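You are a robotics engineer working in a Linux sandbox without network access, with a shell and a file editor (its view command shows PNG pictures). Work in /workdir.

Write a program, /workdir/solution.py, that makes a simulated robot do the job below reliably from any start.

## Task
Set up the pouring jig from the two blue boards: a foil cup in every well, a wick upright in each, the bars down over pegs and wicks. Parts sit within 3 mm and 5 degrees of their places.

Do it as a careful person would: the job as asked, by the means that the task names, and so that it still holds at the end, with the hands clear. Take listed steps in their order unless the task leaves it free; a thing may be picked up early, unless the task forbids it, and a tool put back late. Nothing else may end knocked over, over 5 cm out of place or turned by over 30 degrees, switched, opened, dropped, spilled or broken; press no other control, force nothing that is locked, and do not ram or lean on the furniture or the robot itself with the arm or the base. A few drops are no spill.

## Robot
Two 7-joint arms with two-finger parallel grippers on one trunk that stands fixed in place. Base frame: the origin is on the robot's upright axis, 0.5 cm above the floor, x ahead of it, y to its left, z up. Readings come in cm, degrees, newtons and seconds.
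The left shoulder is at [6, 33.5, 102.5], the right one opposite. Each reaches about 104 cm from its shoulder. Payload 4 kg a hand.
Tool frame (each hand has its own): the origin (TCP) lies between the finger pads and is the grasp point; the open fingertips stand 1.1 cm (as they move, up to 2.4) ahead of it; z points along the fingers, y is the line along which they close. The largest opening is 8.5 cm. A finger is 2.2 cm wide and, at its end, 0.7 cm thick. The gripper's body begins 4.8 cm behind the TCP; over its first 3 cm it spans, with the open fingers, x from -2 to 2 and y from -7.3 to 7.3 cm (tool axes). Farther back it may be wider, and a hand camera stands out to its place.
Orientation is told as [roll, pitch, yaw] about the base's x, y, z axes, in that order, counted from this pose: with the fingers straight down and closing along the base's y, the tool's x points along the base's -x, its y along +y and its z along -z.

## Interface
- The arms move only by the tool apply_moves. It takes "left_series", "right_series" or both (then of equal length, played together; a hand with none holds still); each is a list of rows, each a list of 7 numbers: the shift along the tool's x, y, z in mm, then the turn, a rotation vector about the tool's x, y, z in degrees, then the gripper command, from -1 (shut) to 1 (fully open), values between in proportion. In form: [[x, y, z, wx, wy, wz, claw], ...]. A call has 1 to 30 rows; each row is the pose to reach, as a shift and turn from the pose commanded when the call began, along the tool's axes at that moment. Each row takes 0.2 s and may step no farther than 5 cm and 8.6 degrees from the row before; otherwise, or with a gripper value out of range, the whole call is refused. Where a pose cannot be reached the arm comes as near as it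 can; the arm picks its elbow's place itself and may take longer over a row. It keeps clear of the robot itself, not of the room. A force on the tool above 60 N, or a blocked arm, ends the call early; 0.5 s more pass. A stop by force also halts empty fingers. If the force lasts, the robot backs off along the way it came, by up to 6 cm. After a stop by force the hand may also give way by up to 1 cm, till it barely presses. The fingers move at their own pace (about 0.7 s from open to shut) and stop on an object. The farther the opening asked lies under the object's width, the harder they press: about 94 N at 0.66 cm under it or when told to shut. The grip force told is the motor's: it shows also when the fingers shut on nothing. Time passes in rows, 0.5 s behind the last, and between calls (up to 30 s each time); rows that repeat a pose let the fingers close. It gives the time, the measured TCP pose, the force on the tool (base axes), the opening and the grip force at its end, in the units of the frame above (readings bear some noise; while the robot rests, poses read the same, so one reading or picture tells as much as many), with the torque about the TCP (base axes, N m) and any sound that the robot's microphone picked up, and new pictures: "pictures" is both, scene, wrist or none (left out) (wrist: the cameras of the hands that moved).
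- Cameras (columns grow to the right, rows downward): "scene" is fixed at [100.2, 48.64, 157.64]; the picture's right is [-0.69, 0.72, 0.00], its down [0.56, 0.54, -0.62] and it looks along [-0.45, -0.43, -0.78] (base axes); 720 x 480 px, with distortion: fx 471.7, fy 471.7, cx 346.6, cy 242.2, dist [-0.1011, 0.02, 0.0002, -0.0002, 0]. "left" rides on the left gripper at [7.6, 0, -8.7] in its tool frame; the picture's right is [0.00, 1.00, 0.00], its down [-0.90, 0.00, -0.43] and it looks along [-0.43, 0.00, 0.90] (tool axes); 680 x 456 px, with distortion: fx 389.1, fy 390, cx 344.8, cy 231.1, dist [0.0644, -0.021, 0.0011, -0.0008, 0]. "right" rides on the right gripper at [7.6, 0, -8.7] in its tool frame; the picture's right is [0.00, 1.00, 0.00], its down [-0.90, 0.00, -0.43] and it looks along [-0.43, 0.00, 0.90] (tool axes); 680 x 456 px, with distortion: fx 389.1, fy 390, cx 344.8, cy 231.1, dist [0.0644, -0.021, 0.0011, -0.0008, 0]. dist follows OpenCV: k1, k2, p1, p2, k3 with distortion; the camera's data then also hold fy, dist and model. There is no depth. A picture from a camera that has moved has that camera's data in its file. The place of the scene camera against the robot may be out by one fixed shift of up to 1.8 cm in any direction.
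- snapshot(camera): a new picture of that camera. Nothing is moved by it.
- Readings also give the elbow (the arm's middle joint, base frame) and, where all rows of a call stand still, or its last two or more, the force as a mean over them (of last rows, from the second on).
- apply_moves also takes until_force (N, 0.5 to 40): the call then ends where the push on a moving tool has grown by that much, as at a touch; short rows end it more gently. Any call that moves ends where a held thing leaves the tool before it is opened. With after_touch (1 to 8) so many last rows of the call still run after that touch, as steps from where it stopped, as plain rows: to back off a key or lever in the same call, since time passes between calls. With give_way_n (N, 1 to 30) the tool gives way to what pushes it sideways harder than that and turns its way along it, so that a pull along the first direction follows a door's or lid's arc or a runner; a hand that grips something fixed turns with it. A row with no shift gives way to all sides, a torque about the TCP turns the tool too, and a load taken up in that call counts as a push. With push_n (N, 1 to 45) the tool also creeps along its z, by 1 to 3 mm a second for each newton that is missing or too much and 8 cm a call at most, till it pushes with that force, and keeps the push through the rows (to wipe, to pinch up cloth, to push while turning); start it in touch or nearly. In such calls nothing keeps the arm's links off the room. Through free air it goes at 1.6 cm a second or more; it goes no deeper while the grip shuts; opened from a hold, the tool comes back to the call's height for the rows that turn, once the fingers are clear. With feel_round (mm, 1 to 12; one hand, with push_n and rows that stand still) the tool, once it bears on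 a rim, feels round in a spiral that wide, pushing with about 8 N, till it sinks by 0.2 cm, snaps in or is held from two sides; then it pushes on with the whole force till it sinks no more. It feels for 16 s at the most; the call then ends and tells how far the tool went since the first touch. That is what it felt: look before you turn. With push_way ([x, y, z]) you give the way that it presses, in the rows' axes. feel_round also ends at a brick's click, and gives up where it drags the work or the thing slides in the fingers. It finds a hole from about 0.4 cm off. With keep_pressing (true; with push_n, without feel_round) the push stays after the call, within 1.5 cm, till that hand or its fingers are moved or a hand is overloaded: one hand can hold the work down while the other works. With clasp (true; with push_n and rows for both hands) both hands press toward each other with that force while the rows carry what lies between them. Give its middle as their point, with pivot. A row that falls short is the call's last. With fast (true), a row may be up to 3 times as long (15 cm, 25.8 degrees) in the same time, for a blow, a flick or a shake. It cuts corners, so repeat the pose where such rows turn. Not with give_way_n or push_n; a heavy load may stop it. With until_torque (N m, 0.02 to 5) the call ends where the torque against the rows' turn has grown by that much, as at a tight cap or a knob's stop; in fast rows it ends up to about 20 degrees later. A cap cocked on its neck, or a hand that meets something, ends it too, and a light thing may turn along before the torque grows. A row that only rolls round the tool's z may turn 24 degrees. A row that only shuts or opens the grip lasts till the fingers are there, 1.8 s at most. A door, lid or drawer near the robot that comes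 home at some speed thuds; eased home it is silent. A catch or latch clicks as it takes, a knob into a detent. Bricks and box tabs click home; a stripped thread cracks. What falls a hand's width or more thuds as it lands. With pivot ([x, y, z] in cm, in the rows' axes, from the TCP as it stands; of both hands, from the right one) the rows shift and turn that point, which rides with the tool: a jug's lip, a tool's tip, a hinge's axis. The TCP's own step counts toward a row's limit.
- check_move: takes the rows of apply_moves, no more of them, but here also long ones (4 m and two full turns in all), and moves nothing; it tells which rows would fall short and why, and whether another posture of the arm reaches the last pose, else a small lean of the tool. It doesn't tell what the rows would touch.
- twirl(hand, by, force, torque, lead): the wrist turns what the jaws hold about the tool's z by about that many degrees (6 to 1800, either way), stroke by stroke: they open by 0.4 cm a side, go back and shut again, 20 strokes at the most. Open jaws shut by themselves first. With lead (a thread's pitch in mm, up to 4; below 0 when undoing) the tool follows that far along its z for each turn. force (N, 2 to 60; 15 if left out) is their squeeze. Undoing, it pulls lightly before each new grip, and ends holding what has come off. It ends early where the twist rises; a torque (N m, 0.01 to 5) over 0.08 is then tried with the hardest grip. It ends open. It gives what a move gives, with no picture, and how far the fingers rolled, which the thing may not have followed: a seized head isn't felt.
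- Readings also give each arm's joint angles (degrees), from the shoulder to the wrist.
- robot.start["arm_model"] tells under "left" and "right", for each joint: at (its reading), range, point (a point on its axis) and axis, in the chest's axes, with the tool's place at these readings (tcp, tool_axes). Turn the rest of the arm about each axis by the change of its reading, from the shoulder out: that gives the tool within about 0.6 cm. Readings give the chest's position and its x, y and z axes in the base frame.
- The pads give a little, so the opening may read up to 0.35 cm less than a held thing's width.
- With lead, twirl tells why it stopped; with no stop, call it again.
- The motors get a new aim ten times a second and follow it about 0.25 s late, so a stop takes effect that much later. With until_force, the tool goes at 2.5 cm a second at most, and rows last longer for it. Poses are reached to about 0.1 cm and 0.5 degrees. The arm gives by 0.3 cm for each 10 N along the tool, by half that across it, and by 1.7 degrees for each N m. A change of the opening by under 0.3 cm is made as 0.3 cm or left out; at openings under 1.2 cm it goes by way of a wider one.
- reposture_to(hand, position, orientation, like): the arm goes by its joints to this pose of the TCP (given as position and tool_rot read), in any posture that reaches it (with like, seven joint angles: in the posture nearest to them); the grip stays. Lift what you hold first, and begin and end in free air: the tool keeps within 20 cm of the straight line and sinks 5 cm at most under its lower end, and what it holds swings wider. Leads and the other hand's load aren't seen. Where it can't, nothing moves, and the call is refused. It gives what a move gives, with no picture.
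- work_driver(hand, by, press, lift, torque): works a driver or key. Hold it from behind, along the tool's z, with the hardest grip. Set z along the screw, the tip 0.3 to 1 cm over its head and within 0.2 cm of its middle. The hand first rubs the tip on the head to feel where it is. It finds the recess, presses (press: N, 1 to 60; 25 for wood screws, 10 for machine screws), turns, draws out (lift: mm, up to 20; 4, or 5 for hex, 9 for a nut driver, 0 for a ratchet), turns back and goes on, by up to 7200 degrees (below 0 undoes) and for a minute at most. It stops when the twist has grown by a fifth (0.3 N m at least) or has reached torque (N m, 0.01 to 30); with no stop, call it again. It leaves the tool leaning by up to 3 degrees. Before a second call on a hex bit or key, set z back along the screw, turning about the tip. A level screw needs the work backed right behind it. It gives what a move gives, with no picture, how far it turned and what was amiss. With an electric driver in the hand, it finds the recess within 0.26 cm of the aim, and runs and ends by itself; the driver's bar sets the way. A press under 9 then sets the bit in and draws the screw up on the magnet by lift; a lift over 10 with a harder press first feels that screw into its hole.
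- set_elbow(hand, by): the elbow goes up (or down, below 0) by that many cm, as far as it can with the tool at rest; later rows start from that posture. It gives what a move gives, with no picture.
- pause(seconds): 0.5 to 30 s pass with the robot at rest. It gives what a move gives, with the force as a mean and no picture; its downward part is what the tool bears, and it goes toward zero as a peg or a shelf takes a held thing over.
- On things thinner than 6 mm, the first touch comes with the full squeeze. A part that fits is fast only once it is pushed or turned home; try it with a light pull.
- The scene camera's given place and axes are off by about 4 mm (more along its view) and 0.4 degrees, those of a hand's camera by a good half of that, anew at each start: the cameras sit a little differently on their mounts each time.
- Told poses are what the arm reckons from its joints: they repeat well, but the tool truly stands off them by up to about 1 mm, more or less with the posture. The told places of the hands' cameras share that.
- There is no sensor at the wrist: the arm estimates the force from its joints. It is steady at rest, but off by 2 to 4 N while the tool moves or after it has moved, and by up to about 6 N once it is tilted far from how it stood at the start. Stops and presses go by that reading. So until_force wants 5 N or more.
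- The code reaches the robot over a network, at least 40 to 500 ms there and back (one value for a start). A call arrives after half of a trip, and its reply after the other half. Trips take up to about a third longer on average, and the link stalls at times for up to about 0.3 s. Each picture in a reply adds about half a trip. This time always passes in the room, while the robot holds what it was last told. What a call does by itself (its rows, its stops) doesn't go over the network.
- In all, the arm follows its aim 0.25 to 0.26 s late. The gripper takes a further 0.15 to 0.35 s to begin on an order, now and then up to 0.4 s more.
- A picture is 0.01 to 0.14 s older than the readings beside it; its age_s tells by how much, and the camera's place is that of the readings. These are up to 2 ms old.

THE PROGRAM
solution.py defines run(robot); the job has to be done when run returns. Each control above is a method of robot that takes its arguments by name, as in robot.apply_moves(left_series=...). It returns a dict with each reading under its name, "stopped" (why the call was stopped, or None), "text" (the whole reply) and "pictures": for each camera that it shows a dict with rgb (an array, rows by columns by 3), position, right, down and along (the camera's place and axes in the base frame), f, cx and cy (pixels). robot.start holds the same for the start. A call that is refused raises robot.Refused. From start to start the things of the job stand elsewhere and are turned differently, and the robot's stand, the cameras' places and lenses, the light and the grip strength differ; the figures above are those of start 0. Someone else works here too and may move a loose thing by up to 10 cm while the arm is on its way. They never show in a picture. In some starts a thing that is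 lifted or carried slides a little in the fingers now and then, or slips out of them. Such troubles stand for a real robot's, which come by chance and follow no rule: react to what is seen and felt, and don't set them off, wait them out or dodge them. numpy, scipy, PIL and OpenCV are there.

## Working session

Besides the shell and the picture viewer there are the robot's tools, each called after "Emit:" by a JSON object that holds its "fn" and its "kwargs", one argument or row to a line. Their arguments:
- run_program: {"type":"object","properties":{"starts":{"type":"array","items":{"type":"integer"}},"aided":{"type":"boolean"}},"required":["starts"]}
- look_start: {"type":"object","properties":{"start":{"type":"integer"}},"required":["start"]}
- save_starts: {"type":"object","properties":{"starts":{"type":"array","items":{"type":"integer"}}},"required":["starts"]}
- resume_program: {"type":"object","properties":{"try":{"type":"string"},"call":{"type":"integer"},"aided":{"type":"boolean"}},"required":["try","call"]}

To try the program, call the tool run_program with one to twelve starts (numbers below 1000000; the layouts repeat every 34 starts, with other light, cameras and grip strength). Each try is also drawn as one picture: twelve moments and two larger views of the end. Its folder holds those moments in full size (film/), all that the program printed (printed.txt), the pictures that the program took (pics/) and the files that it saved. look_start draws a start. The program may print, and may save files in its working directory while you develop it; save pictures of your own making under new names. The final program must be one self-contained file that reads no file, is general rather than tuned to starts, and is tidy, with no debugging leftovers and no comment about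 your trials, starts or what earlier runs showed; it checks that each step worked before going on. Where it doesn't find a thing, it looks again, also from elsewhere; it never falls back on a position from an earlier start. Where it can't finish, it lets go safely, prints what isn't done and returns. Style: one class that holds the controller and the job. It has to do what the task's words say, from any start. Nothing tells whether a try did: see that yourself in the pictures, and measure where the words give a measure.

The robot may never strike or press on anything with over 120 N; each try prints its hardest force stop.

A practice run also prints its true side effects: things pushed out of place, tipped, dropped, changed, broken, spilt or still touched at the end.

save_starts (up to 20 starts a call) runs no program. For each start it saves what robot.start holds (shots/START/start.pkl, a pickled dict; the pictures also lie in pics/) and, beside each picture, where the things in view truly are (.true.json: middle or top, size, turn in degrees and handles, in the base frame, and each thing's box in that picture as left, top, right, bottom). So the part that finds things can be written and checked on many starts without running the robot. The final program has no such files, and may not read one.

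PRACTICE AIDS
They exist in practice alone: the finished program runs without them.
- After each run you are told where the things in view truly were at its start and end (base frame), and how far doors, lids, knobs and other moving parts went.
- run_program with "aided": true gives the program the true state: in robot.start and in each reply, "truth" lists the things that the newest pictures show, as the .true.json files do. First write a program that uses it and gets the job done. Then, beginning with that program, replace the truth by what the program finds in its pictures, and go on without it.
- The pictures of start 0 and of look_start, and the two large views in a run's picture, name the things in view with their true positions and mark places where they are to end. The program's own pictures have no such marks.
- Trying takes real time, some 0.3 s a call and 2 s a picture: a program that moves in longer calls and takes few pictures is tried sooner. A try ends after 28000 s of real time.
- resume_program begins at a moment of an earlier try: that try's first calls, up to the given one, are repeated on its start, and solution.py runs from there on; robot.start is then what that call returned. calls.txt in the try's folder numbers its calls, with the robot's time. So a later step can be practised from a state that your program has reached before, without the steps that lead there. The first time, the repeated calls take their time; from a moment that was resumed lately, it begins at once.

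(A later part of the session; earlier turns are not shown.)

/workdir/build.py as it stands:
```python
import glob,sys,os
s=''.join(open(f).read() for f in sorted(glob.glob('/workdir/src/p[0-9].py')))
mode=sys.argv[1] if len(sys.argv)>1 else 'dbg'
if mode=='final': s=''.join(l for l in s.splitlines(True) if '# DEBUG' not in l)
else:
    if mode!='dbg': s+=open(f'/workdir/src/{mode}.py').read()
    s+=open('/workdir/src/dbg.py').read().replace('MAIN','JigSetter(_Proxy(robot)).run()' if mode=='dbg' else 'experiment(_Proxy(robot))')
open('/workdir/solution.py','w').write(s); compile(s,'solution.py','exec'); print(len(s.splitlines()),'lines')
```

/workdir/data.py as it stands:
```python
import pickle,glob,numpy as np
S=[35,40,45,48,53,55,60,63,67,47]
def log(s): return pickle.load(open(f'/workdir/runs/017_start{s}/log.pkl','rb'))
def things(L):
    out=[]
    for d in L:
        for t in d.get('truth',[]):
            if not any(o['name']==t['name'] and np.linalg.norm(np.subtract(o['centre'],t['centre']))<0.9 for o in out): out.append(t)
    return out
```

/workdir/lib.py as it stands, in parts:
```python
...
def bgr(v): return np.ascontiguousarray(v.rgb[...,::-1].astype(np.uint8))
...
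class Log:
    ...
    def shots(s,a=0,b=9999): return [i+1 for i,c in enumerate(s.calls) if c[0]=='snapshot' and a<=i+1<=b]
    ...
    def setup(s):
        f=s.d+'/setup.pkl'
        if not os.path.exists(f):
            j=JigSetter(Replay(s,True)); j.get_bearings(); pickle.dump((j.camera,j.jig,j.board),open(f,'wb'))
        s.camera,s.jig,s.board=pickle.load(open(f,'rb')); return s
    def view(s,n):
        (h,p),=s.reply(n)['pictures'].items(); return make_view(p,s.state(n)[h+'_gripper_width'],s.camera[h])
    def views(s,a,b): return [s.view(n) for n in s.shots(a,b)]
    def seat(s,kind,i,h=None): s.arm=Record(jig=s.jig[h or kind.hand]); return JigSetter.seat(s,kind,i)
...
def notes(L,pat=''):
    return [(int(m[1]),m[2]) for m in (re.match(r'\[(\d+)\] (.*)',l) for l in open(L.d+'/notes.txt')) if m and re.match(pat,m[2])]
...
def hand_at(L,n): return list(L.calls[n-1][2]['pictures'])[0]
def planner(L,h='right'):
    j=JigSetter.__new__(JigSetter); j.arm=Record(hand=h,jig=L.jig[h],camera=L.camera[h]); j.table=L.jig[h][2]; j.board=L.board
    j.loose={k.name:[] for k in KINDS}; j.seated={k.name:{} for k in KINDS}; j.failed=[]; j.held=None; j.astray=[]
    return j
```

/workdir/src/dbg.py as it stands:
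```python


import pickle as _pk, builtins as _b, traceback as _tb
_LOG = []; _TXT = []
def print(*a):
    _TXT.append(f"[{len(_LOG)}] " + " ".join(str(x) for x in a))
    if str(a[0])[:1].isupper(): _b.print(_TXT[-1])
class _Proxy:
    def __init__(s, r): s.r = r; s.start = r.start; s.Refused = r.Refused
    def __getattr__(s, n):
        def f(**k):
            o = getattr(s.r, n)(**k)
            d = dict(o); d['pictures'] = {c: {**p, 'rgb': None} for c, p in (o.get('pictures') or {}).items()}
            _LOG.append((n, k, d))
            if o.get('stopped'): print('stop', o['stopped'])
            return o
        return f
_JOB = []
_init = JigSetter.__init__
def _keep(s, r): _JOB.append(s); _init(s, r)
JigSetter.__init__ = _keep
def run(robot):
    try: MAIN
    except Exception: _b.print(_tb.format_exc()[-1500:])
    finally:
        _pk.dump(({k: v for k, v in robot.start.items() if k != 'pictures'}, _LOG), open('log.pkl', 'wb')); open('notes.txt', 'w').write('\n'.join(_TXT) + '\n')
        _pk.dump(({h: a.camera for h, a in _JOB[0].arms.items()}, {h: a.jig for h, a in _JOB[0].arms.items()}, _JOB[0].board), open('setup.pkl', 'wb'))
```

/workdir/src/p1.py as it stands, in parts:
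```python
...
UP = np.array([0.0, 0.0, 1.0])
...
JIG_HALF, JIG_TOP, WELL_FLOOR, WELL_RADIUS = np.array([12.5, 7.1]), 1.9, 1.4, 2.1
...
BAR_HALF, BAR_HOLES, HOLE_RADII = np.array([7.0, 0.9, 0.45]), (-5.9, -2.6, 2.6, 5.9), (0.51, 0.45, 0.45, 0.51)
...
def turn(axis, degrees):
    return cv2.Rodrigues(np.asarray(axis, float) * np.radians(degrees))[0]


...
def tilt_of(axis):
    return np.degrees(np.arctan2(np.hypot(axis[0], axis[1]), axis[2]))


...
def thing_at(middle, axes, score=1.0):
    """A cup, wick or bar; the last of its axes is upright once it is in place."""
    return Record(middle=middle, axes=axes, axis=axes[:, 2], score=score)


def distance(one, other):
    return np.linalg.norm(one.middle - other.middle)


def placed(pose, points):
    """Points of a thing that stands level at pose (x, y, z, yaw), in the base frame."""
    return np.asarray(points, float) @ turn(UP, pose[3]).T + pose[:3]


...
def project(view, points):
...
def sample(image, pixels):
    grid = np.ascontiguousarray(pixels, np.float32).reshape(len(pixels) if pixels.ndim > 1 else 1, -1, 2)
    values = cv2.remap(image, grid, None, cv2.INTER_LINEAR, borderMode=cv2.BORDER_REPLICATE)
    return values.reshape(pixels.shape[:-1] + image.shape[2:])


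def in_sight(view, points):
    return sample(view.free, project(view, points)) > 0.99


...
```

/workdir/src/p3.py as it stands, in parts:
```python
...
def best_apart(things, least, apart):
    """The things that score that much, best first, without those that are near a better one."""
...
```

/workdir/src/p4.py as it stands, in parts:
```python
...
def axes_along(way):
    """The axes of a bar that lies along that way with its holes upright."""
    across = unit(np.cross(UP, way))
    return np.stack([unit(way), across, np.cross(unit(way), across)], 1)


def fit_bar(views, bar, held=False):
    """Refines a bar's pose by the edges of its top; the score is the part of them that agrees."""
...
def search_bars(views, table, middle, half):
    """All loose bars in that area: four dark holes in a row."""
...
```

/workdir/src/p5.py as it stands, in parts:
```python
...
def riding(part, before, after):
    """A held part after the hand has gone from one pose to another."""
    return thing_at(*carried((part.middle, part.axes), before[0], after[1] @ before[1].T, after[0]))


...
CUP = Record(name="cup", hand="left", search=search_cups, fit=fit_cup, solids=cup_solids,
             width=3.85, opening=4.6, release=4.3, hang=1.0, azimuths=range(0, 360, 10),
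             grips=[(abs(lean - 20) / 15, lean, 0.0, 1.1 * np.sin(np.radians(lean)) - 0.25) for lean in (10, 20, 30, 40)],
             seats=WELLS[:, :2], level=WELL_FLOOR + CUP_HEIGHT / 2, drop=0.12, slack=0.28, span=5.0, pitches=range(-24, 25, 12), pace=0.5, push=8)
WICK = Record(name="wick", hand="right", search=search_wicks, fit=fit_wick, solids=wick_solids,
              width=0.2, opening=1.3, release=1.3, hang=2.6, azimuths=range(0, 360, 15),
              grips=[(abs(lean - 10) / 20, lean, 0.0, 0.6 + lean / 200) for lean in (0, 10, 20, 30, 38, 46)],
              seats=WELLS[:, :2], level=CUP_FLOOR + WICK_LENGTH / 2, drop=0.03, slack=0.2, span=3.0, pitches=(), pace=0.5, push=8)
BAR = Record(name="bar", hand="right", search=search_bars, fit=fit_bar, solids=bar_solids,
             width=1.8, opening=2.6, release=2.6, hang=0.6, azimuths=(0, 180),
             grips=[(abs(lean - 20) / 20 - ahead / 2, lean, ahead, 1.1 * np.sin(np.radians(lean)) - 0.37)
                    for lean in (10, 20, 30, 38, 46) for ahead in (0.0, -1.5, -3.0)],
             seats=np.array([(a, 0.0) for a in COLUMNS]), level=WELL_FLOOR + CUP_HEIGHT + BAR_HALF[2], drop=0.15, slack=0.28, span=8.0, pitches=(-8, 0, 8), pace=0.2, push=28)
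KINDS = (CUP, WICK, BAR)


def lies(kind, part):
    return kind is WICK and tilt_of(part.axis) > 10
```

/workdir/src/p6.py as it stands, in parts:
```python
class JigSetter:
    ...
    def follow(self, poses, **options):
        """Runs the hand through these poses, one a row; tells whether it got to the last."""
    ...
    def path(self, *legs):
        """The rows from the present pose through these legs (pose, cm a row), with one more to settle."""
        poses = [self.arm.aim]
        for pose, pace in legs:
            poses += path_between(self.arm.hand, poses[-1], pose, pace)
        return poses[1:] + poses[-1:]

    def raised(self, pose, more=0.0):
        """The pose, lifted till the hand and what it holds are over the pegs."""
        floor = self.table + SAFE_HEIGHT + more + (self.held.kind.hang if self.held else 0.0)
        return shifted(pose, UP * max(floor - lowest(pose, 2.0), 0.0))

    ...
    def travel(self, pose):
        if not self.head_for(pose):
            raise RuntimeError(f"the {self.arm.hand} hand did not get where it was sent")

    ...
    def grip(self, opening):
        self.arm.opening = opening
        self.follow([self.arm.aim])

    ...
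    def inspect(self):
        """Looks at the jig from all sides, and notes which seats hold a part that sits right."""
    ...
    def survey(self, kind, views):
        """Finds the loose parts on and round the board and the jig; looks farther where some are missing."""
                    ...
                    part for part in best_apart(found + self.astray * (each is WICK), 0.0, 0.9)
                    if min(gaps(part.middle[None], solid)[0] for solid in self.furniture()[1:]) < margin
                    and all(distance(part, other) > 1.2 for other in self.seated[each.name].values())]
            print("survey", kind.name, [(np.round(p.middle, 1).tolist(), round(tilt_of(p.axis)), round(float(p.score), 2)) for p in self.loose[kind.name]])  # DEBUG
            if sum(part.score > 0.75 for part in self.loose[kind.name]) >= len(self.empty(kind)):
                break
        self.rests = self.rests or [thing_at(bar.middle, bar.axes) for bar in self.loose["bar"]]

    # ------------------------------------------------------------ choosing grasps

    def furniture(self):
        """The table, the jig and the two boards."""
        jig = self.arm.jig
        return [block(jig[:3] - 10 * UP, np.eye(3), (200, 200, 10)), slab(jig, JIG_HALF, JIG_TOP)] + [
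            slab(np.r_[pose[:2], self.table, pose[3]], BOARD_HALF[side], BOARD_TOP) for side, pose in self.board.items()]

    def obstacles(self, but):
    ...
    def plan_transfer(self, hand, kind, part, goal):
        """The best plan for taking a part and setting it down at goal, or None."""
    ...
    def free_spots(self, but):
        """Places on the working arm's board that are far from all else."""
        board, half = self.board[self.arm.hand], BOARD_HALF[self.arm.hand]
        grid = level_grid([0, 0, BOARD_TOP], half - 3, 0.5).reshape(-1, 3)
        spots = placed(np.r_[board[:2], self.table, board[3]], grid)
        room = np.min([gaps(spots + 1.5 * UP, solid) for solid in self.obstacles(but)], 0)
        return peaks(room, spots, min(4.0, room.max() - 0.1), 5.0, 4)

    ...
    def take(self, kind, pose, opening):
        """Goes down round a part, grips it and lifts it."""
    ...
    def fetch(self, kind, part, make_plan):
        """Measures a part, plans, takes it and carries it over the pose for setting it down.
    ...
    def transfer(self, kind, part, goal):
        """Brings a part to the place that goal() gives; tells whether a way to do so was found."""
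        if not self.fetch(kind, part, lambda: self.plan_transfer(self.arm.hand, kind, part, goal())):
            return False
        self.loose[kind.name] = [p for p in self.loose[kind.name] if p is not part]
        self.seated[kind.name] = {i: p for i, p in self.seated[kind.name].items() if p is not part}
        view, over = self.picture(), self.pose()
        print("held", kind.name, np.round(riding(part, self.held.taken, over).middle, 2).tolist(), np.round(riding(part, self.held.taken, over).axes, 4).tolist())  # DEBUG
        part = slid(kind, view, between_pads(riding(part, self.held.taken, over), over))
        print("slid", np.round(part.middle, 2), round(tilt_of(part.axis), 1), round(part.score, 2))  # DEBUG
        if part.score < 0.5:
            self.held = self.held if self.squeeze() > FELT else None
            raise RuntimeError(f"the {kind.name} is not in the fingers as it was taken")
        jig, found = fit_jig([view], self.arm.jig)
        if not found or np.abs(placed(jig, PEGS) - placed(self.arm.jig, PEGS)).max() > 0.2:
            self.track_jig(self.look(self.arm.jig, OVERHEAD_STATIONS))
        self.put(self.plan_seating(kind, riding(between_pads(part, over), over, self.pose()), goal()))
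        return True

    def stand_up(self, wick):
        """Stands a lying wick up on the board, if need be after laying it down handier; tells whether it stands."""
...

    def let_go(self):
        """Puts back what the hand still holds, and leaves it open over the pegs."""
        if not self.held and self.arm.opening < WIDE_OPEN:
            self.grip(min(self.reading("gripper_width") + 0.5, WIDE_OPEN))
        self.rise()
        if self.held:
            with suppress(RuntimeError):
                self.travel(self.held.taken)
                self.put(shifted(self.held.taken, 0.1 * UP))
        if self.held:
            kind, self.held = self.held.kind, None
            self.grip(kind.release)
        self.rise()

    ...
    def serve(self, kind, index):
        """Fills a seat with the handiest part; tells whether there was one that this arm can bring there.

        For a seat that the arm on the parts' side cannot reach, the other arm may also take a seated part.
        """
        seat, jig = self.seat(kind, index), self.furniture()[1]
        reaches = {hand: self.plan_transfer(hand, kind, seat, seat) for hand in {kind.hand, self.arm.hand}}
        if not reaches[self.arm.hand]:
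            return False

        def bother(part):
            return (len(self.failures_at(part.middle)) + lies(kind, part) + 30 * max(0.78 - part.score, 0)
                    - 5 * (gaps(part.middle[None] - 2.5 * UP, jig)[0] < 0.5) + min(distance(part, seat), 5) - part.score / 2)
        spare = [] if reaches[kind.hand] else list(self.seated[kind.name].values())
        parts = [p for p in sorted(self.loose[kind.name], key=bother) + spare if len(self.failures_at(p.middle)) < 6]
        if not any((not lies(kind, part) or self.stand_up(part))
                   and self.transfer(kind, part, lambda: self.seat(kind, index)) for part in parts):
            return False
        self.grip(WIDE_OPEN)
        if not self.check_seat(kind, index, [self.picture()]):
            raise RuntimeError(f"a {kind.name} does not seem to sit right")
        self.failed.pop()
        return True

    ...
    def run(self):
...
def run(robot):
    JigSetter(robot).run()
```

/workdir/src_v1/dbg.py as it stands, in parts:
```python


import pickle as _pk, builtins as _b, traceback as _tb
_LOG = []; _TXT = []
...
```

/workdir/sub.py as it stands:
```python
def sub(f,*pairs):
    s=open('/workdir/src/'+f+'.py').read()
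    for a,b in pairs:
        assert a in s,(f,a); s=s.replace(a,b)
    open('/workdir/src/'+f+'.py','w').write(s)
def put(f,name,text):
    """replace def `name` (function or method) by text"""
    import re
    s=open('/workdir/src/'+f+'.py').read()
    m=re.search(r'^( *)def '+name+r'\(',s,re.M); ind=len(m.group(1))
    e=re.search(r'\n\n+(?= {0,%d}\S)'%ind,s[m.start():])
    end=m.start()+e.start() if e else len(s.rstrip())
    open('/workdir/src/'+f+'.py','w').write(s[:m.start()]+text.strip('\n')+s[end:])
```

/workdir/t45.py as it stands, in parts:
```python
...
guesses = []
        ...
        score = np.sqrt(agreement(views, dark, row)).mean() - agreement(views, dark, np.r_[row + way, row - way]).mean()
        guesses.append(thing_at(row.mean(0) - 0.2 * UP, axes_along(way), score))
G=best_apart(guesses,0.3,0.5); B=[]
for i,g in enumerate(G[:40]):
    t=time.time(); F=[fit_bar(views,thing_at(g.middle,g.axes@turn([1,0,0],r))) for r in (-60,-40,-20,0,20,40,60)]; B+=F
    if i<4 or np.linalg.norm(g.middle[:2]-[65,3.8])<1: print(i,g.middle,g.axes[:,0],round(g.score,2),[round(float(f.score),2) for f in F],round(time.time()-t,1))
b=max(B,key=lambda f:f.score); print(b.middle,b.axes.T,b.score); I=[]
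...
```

View /workdir/v.png

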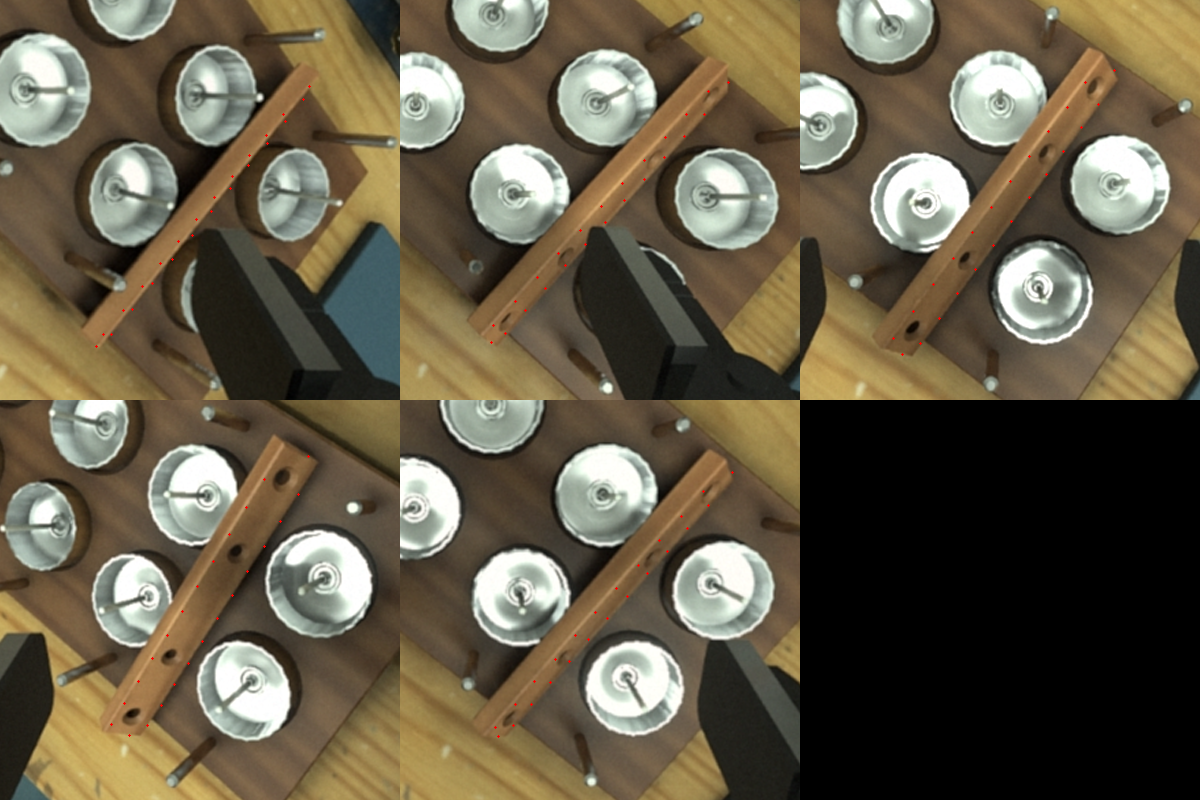

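```bash
cd /workdir && python3 - <<'E'
from sub import *
sub('p4',('''            guesses.append(thing_at(row.mean(0) - 0.2 * UP, axes_along(way), score))
    bars = []
    for bar in best_apart([fit_bar(views, g) for g in best_apart(guesses, 0.55, 0.5)[:24]], 0.6, 0.0):
''','''            guesses.append(thing_at(row.mean(0), axes_along(way), score))
    fits, bars = [], []
    for guess in best_apart(guesses, 0.55, 0.5)[:24]:
        for roll in (0, -25, 25, -50, 50, -70, 70):
            axes = guess.axes @ turn([1, 0, 0], roll)
            if not (roll and any(fit.score > 0.85 and distance(fit, guess) < 1.5 for fit in fits)):
                fits.append(fit_bar(views, thing_at(guess.middle - 0.2 * axes[:, 2], axes)))
    for bar in best_apart(fits, 0.6, 0.0):
'''))
sub('p5',('for ahead in (0.0, -1.5, -3.0)]','for ahead in (0.0, -1.5, -3.0, -6.0, 6.0)]'),('abs(lean - 20) / 20 - ahead / 2','abs(lean - 20) / 20 + abs(ahead) / 2'),
('''KINDS = (CUP, WICK, BAR)
''','''BAR_ON_EDGE = Record(**{**vars(BAR), "width": 1.2, "release": 3.4, "hang": 1.0})
KINDS = (CUP, WICK, BAR)
'''),
('''def lies(kind, part):
    return kind is WICK and tilt_of(part.axis) > 10''','''def roll_of(bar):
    return np.degrees(np.arctan2(bar.axes[2, 1], bar.axes[2, 2]))


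def lies(kind, part):
    """Whether a part has fallen over, so that it cannot be seated straight away."""
    return tilt_of(part.axis) > 10 if kind is WICK else kind is not CUP and abs(roll_of(part)) > 30'''))
sub('p6',('''    def let_go(self):''','''    def lay_flat(self, bar):
        """Takes a bar that lies on its edge by its faces and tips it over on the board; tells whether it did."""
        def make_plan():
            level, tipping = thing_at(bar.middle, axes_along(bar.axes[:, 0])), np.clip(-roll_of(bar), -40, 40)
            for spot, yaw in product(self.free_spots(bar), self.board["right"][3] + np.array([90, -90])):
                goal = thing_at(spot + 2.0 * UP, turn(UP, yaw) @ turn([1, 0, 0], tipping))
                plan = self.plan_transfer(self.arm.hand, BAR_ON_EDGE, level, goal)
                if plan and roll_of(riding(bar, plan.take, plan.put)) ** 2 < roll_of(bar) ** 2:
                    return plan
        self.forget(BAR, bar)
        pose = self.fetch(BAR_ON_EDGE, bar, make_plan)
        if pose:
            after = riding(bar, self.held.taken, pose)
            self.put(pose)
            vars(bar).update(vars(thing_at(after.middle - 1.55 * UP, axes_along(after.axes[:, 0]))))
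        return bool(pose)

    def let_go(self):'''),
('''        self.loose[kind.name] = [p for p in self.loose[kind.name] if p is not part]
        self.seated[kind.name] = {i: p for i, p in self.seated[kind.name].items() if p is not part}
''','''        self.forget(kind, part)
'''),
('''    # ------------------------------------------------------------ choosing grasps''','''    def forget(self, kind, part):
        self.loose[kind.name] = [p for p in self.loose[kind.name] if p is not part]
        self.seated[kind.name] = {i: p for i, p in self.seated[kind.name].items() if p is not part}

    # ------------------------------------------------------------ choosing grasps'''),
('''        if not any((not lies(kind, part) or self.stand_up(part))''','''        set_right = self.stand_up if kind is WICK else self.lay_flat
        if not any((not lies(kind, part) or set_right(part))'''))
E
python3 build.py; python3 - <<'E'
import sys; sys.path.insert(0,'/workdir')
from lib import *
L=Log('031_start190').setup(); j=planner(L); t=time.time(); B=search_bars(L.views(92,113),j.table,np.array([64,-8]),(20,38)); print(time.time()-t,[(b.middle.round(1),round(roll_of(b)),round(b.score,2)) for b in B])
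for i in range(8): j.seated['cup'][i]=j.seat(CUP,i); j.seated['wick'][i]=j.seat(WICK,i)
j.loose['bar']=B; b=B[-1]
def f(k,p,mk):
    q=mk(); print(q and (b.axes.T@(q.take[0]+2.4*q.take[1][:,2]-b.middle),q.take[1][:,2],q.put[0],roll_of(riding(b,q.take,q.put))))
j.fetch=f; j.lay_flat(b)
E
```

```text
1584 lines
11.214919805526733 [(array([ 63. , -20.1,  78.9]), 0, np.float64(0.96)), (array([ 62.6, -26.9,  78.9]), 0, np.float64(0.93)), (array([ 62.4, -30.3,  78.9]), 0, np.float64(0.9))]
(array([ 0.  ,  0.  , -0.16]), array([ 0.17, -0.01, -0.99]), array([58.01, -9.43, 81.8 ]), np.float64(1.0101372629052722e-16))
```

```bash
cd /workdir && cat > t46.py <<'E'
from lib import *
import lib
L=Log('031_start190').setup(); j=planner(L); V=L.views(92,113)
ba=lib.best_apart; pk=lib.peaks
def spy(t,a,b):
    r=ba(t,a,b); print(len(t),len(r),[(i,g.middle.round(1).tolist(),round(roll_of(g)),round(float(g.score),2)) for i,g in enumerate(ba(t,.45,b)) if np.linalg.norm(g.middle[:2]-[64.9,4.3])<1]); return r
def spy2(*a):
    r=pk(*a); print(len(r),[(i,h.round(1).tolist()) for i,h in enumerate(r) if abs(h[1]-4.1)<1 and 58<h[0]<72]); return r
lib.best_apart=spy; lib.peaks=spy2
search_bars(V,j.table,np.array([64,-8]),(20,38)); search_bars(V[:5],j.table,np.array([65,4]),(8,8)); search_bars([V[1],V[2],V[4]],j.table,np.array([65,4]),(8,8))
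E
python3 t46.py
```

```text
60 [(34, [63.6, 3.2, 79.4]), (50, [62.4, 3.2, 79.8])]
140 30 []
132 3 []
60 [(5, [63.5, 3.2, 79.4]), (8, [66.8, 5.0, 79.0]), (12, [62.3, 3.2, 79.8]), (13, [70.5, 4.6, 77.8]), (17, [66.9, 4.7, 77.8]), (27, [67.8, 3.5, 81.0]), (40, [71.3, 5.0, 79.8]), (43, [65.0, 5.0, 78.2]), (47, [59.1, 4.6, 80.2]), (49, [67.4, 3.7, 77.4]), (55, [62.9, 4.0, 81.0])]
226 11 [(6, [64.8, 3.6, 79.4], 0, 0.57), (9, [64.7, 4.6, 79.1], 0, 0.55), (26, [64.8, 3.5, 78.8], 0, 0.49), (29, [65.1, 4.1, 80.1], 0, 0.49), (31, [64.5, 5.1, 79.6], 0, 0.49)]
77 0 [(0, [64.6, 4.7, 79.3], -70, 0.51)]
60 [(6, [70.2, 4.9, 79.0]), (11, [66.8, 5.0, 79.0]), (13, [68.4, 3.2, 80.6]), (15, [63.3, 3.2, 79.4]), (16, [70.7, 4.6, 77.8]), (17, [65.3, 4.9, 77.4]), (18, [67.2, 3.2, 80.6]), (20, [66.6, 4.7, 77.4]), (38, [71.3, 5.0, 79.8]), (48, [63.8, 3.5, 80.6]), (52, [62.0, 3.2, 79.8])]
244 14 [(10, [65.1, 5.1, 79.3], 0, 0.56), (34, [65.3, 5.1, 79.7], 0, 0.49), (50, [64.4, 3.6, 79.3], 0, 0.45)]
98 0 []
```

```bash
cd /workdir && cat > src/x5.py <<'E'

def experiment(robot):
    class J(JigSetter):
        drops = [-13.0, -7.3, -1.0, 4.6]
        def fill(self, kind):
            for bar in list(self.loose["bar"]):
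                plan = self.plan_transfer("right", BAR, bar, self.seat(BAR, 0)) or self.plan_transfer("right", BAR, bar, self.seat(BAR, 1))
                self.travel(plan.take); self.take(BAR, plan.take, plan.opening); self.forget(BAR, bar); y = self.drops.pop() + self.arm.jig[1]
                self.follow([p for p in self.path((self.raised(plan.put), 0.5)) if (p[0] + 2.4 * p[1][:, 2])[1] < y][::-4][::-1])
                self.held = None; self.grip(4.0)
            self.survey(BAR, self.inspect()); raise SystemExit
    with suppress(SystemExit): J(robot).run()
E
python3 build.py x5; grep -n "survey bar" runs/024_start186/notes.txt runs/024_start182/notes.txt | cut -c1-60
```

```text
1596 lines
runs/024_start186/notes.txt:179:[665] survey bar [([60.0, -2
runs/024_start182/notes.txt:190:[580] survey bar [([59.3, -2
```

Emit:
{"fn": "resume_program", "kwargs": {
  "try": "024_start185",
  "call": 628,
  "aided": true
}}

```text
start 185: the program ran to its end; ended at 1236 s after 152 calls; force stops 0; side effects: none; picture: runs/032_start185/film.png
truly, at the start (base frame, cm): pouring jig middle [57.0, 11.2, 79.0], turned 94.0 degrees; pleated foil cup middle [52.6, 47.9, 77.5], turned 88.0 degrees; pleated foil cup middle [51.0, 40.6, 77.8], turned -52.0 degrees; pleated foil cup middle [49.1, 29.4, 77.7], turned -94.0 degrees; pleated foil cup middle [59.6, 47.3, 77.6], turned -65.0 degrees; pleated foil cup middle [59.3, 36.5, 77.8], turned 1.0 degrees; pleated foil cup middle [59.1, 29.7, 77.8], turned 24.0 degrees; pleated foil cup middle [67.3, 44.0, 77.8], turned -51.0 degrees; pleated foil cup middle [67.6, 30.4, 77.8], turned -147.0 degrees; long straight wick middle [65.2, -10.2, 78.8], turned 84.0 degrees; long straight wick middle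 [51.4, -30.4, 78.0], turned 26.0 degrees; long straight wick middle [69.6, -16.0, 78.8], turned 84.0 degrees; long straight wick middle [51.0, -4.8, 78.0], turned -139.0 degrees; long straight wick middle [50.8, -13.8, 78.0], turned 109.0 degrees; long straight wick middle [51.0, -26.1, 78.0], turned 178.0 degrees; long straight wick middle [63.7, -4.0, 76.6], turned 10.0 degrees
truly, at the end (base frame, cm): pouring jig middle [57.0, 11.2, 79.0], turned 94.0 degrees; pleated foil cup middle [55.0, 2.2, 78.4], turned 21.0 degrees; pleated foil cup middle [59.8, 8.6, 78.4], turned -10.0 degrees; pleated foil cup middle [59.2, 14.4, 78.4], turned -1.0 degrees; pleated foil cup middle [53.7, 19.7, 78.4], turned 109.0 degrees; pleated foil cup middle [59.0, 20.1, 78.4], turned -1.0 degrees; pleated foil cup middle [54.2, 14.0, 78.3], turned -163.0 degrees; pleated foil cup middle [60.2, 2.6, 78.4], turned -102.0 degrees; pleated foil cup middle [54.6, 8.2, 78.4], turned 69.0 degrees; long straight wick middle [59.7, 8.7, 79.6], turned 100.0 degrees; long straight wick middle [60.2, 2.7, 79.6], turned 72.0 degrees; long straight wick middle [54.1, 13.9, 79.6], turned 117.0 degrees; long straight wick middle [54.6, 8.3, 79.6], turned -110.0 degrees; long straight wick middle [59.3, 14.4, 79.6], turned 120.0 degrees; long straight wick middle [53.7, 19.7, 79.6], turned -149.0 degrees; long straight wick middle [55.1, 2.1, 79.6], turned -171.0 degrees
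```

Emit:
{"fn": "resume_program", "kwargs": {
  "try": "024_start190",
  "call": 513,
  "aided": true
}}

```text
start 190: the program ran to its end; ended at 1010 s after 148 calls; force stops 0; side effects: none; picture: runs/033_start190/film.png
truly, at the start (base frame, cm): pouring jig middle [65.9, 9.6, 79.6], turned -93.0 degrees; pleated foil cup middle [74.3, 45.7, 78.4], turned -179.0 degrees; pleated foil cup middle [58.3, 36.2, 78.4], turned -68.0 degrees; pleated foil cup middle [58.2, 29.4, 78.4], turned -45.0 degrees; pleated foil cup middle [63.7, 43.0, 78.4], turned -88.0 degrees; pleated foil cup middle [57.5, 44.6, 78.4], turned 139.0 degrees; pleated foil cup middle [68.7, 27.5, 78.4], turned -97.0 degrees; pleated foil cup middle [71.6, 39.3, 78.4], turned 47.0 degrees; pleated foil cup middle [75.1, 27.7, 78.2], turned 180.0 degrees; long straight wick middle [62.1, -16.6, 79.4], turned -58.0 degrees; long straight wick middle [69.6, -12.8, 79.4], turned 8.0 degrees; long straight wick middle [71.1, -34.7, 78.6], turned -77.0 degrees; long straight wick middle [61.6, -11.7, 79.4], turned -90.0 degrees; long straight wick middle [73.2, -7.1, 78.6], turned -138.0 degrees; long straight wick middle [52.4, -32.9, 78.6], turned -83.0 degrees; long straight wick middle [52.8, -25.1, 78.6], turned 7.0 degrees
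truly, at the end (base frame, cm): pouring jig middle [65.9, 9.6, 79.6], turned -93.0 degrees; pleated foil cup middle [69.0, 18.3, 79.0], turned 159.0 degrees; pleated foil cup middle [68.0, 0.8, 79.0], turned -142.0 degrees; pleated foil cup middle [68.6, 12.5, 79.0], turned -106.0 degrees; pleated foil cup middle [68.4, 6.7, 79.0], turned -136.0 degrees; pleated foil cup middle [62.9, 0.9, 79.0], turned 156.0 degrees; pleated foil cup middle [63.5, 12.7, 79.0], turned -121.0 degrees; pleated foil cup middle [63.2, 7.0, 79.0], turned 13.0 degrees; pleated foil cup middle [63.7, 18.4, 79.0], turned 157.0 degrees; long straight wick middle [63.7, 18.5, 80.2], turned -83.0 degrees; long straight wick middle [68.7, 12.5, 80.2], turned 38.0 degrees; long straight wick middle [68.0, 0.8, 80.2], turned -35.0 degrees; long straight wick middle [69.0, 18.3, 80.2], turned -47.0 degrees; long straight wick middle [63.5, 12.7, 80.2], turned -114.0 degrees; long straight wick middle [63.4, 7.8, 79.6], turned -22.0 degrees; long straight wick middle [68.4, 6.6, 80.2], turned 14.0 degrees
```

```bash
cd /workdir && python3 - <<'E'
from lib import *
R=[]
for r in ('032_start185','033_start190'):
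    L=Log(r).setup(); m=notes(L,'sits cup 0 5')[-1][0]; print(m,[(n,t[11:]) for n,t in notes(L,'survey')[1:]])
    R.append(np.hstack([cv2.resize(bgr(L.view(n)),None,fx=.8,fy=.8) for n in np.array(L.shots(m-16,m)[-5:])[[2,3]]]))
cv2.imwrite('/workdir/v.png',np.vstack(R))
E
```

```text
122 [(134, '[([58.8, 5.6, 78.7], 0, 0.89), ([60.1, -6.0, 76.7], 0, 0.88), ([56.5, 15.8, 79.7], 2, 0.88)]'), (152, '[([60.1, -6.0, 76.7], 0, 0.9), ([58.8, 5.6, 78.7], 0, 0.9), ([56.5, 15.8, 79.7], 2, 0.89)]')]
113 [(130, '[([64.1, -5.8, 77.3], 0, 0.92), ([65.4, 9.8, 79.3], 0, 0.88), ([64.7, 4.1, 79.3], 0, 0.86)]'), (148, '[([64.1, -5.8, 77.3], 1, 0.92), ([65.4, 9.8, 79.3], 0, 0.89), ([64.7, 4.1, 79.3], 0, 0.88)]')]
```

View /workdir/v.png

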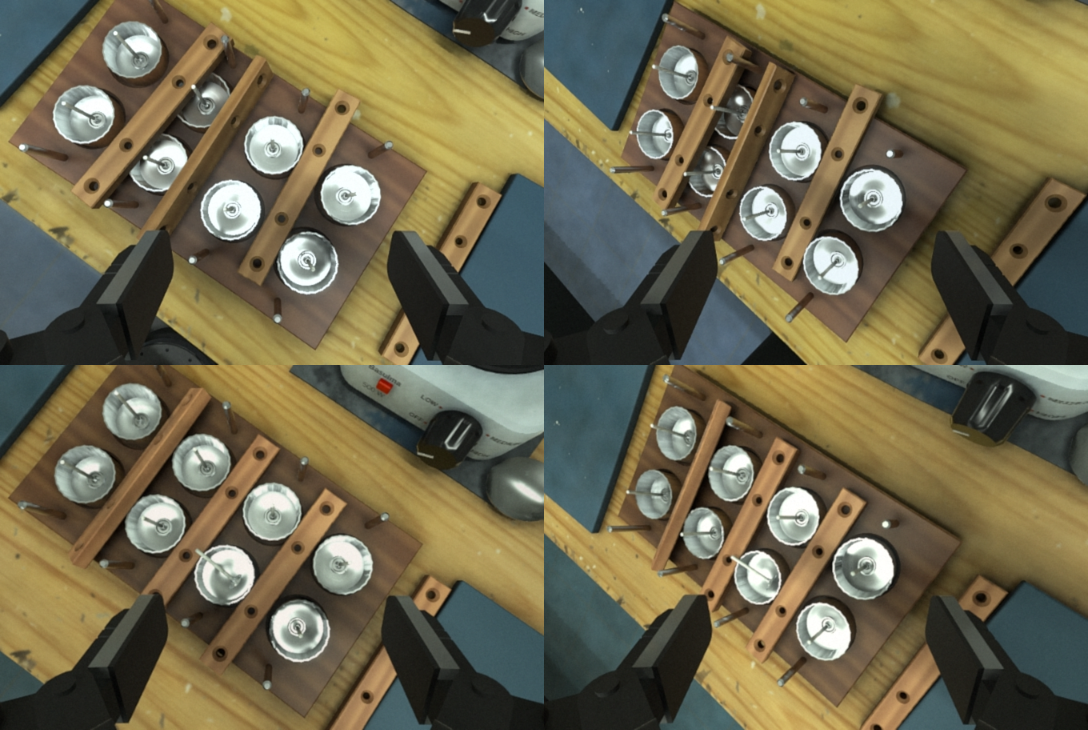

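```bash
cd /workdir && cat > t47.py <<'E'
from lib import *
for r,n in (('020_start81',769),('024_start101',823)):
    L=Log(r); print([t[:60] for m,t in notes(L,'approach') if m<n][-1],L.calls[n-1][2]['stopped'][:20],len(L.calls[n-1][1]['right_series']),[t[:150] for m,t in notes(L,'survey') if m>n][0])
for r,m,e in (('032_start185',122,134),('033_start190',113,130)):
    L=Log(r).setup(); j=planner(L); V=[L.view(n) for n in L.shots(1,e)[-11:]]
    for i in range(8): j.seated['cup'][i]=j.seat(CUP,i); j.seated['wick'][i]=j.seat(WICK,i)
    for b in search_bars(V,j.table,j.arm.jig,(16,24)):
        j.loose['bar']=[b]; print(b.middle,[bool(j.plan_transfer('right',BAR,b,j.seat(BAR,i))) for i in range(4)])
E
python3 t47.py
```

```text
approach bar [ 72.77 -23.69  77.39] 0.91 [-0.    0.01  0.03] stopped in row 9 (ri 16 survey bar [([71.8, -4.2, 76.6], 0, 0.95), ([73.1, -13.5, 77.4], 0, 0.93), ([73.0, -16.9, 77.4], 0, 0.9), ([69.7, -16.8, 77.4], 1, 0.67), ([76.3, -17.
approach bar [ 66.51 -32.63  77.63] 0.92 [ 0.    0.02 -0.05] stopped in row 4 (ri 9 survey bar [([66.7, -29.1, 76.9], 0, 0.9)]
[58.79  5.64 78.69] [False, False, False, False]
[60.14 -6.   76.66] [False, False, False, False]
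[56.51 15.84 79.65] [True, True, True, True]
[64.05 -5.79 77.28] [False, False, False, False]
[65.39  9.79 79.31] [True, True, True, True]
[64.7   4.07 79.3 ] [True, True, True, True]
```

```bash
cd /workdir && python3 - <<'E'
from sub import *
sub('p4',('for roll in (0, -25, 25, -50, 50, -70, 70):','for roll in (0, -22, 22):'))
open('src/p4.py','a').write('''

def search_lanes(views, jig):
    """What looks most like a bar that has fallen on its edge between two columns of cups, by its narrow top."""
    lane, aside, along, yaw, roll = np.mgrid[-5.8:5.9:5.8, -0.6:0.65:0.1, -5:6, -4:5, -30:31:15].reshape(5, -1)
    middles = placed(jig, np.stack([lane + aside, along, JIG_TOP + BAR_HALF[1] + np.abs(roll) / 250], 1))
    axes = Rotation.from_euler("xz", np.stack([roll, jig[3] + 90 + yaw], 1), degrees=True).as_matrix()
    sides = np.array(list(product(np.linspace(-6.4, 6.4, 12), (-1, 1), [BAR_HALF[1]])))
    ends = np.array(list(product((-1, 1), (-0.2, 0.0, 0.2), [BAR_HALF[1]])))
    inner, outer = (middles[:, None] + np.r_[sides * [1, y, 1], ends * [x, 1, 1]] @ axes.swapaxes(1, 2)
                    for x, y in ((6.4, 0.33), (7.6, 0.57)))
    scores, seen = 0.0, 1.0
    for view in views:
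        top, beside = (sample(view.log, project(view, points)) for points in (inner, outer))
        even = np.linalg.norm(top - np.median(top, 1, keepdims=True), axis=2) < 0.25
        free = in_sight(view, inner)
        scores += (np.minimum(np.linalg.norm(top - beside, axis=2) / 0.25, 1) * even * free).sum(1)
        seen += free.sum(1)
    best = (scores / seen).argmax()
    return thing_at(middles[best], axes[best], (scores / seen)[best])
''')
E
cat > t48.py <<'E'
from lib import *
from multiprocessing import Pool
def one(r):
    L=Log(r).setup(); o=[]
    for m,_ in notes(L,'sits cup 0 5')[-3:]:
        t=time.time(); b=search_lanes([L.view(k) for k in L.shots(m-26,m)[-5:]],L.jig[hand_at(L,m)]); o.append('%.2f'%b.score+(' %s %d'%(b.middle,roll_of(b)) if b.score>.5 else ''))
    return r+' '+' | '.join(o)+' %.1fs'%(time.time()-t)
print('\n'.join(Pool().map(one,['031_start190','032_start185','033_start190','023_start68','023_start70','023_start73','023_start76','024_start181','024_start182','024_start186','024_start190'])))
E
OMP_NUM_THREADS=1 python3 t48.py
```

```text
031_start190 0.70 [64.54  4.35 79.72] -29 | 0.57 [64.55  4.45 79.72] -29 | 0.62 [64.6   4.36 79.8 ] -29 0.8s
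032_start185 0.30 | 0.29 | 0.84 [56.93 11.82 79.13] -15 0.8s
033_start190 0.31 | 0.31 | 0.66 [65.15 15.36 79.75] 29 0.8s
023_start68 0.29 | 0.28 | 0.35 0.8s
023_start70 0.26 | 0.26 | 0.33 0.9s
023_start73 0.31 | 0.32 | 0.36 0.8s
023_start76 0.30 | 0.30 | 0.33 0.8s
024_start181 0.33 | 0.32 | 0.35 0.8s
024_start182 0.32 | 0.31 | 0.40 0.8s
024_start186 0.30 | 0.28 | 0.36 0.7s
024_start190 0.31 | 0.32 | 0.36 0.8s
```

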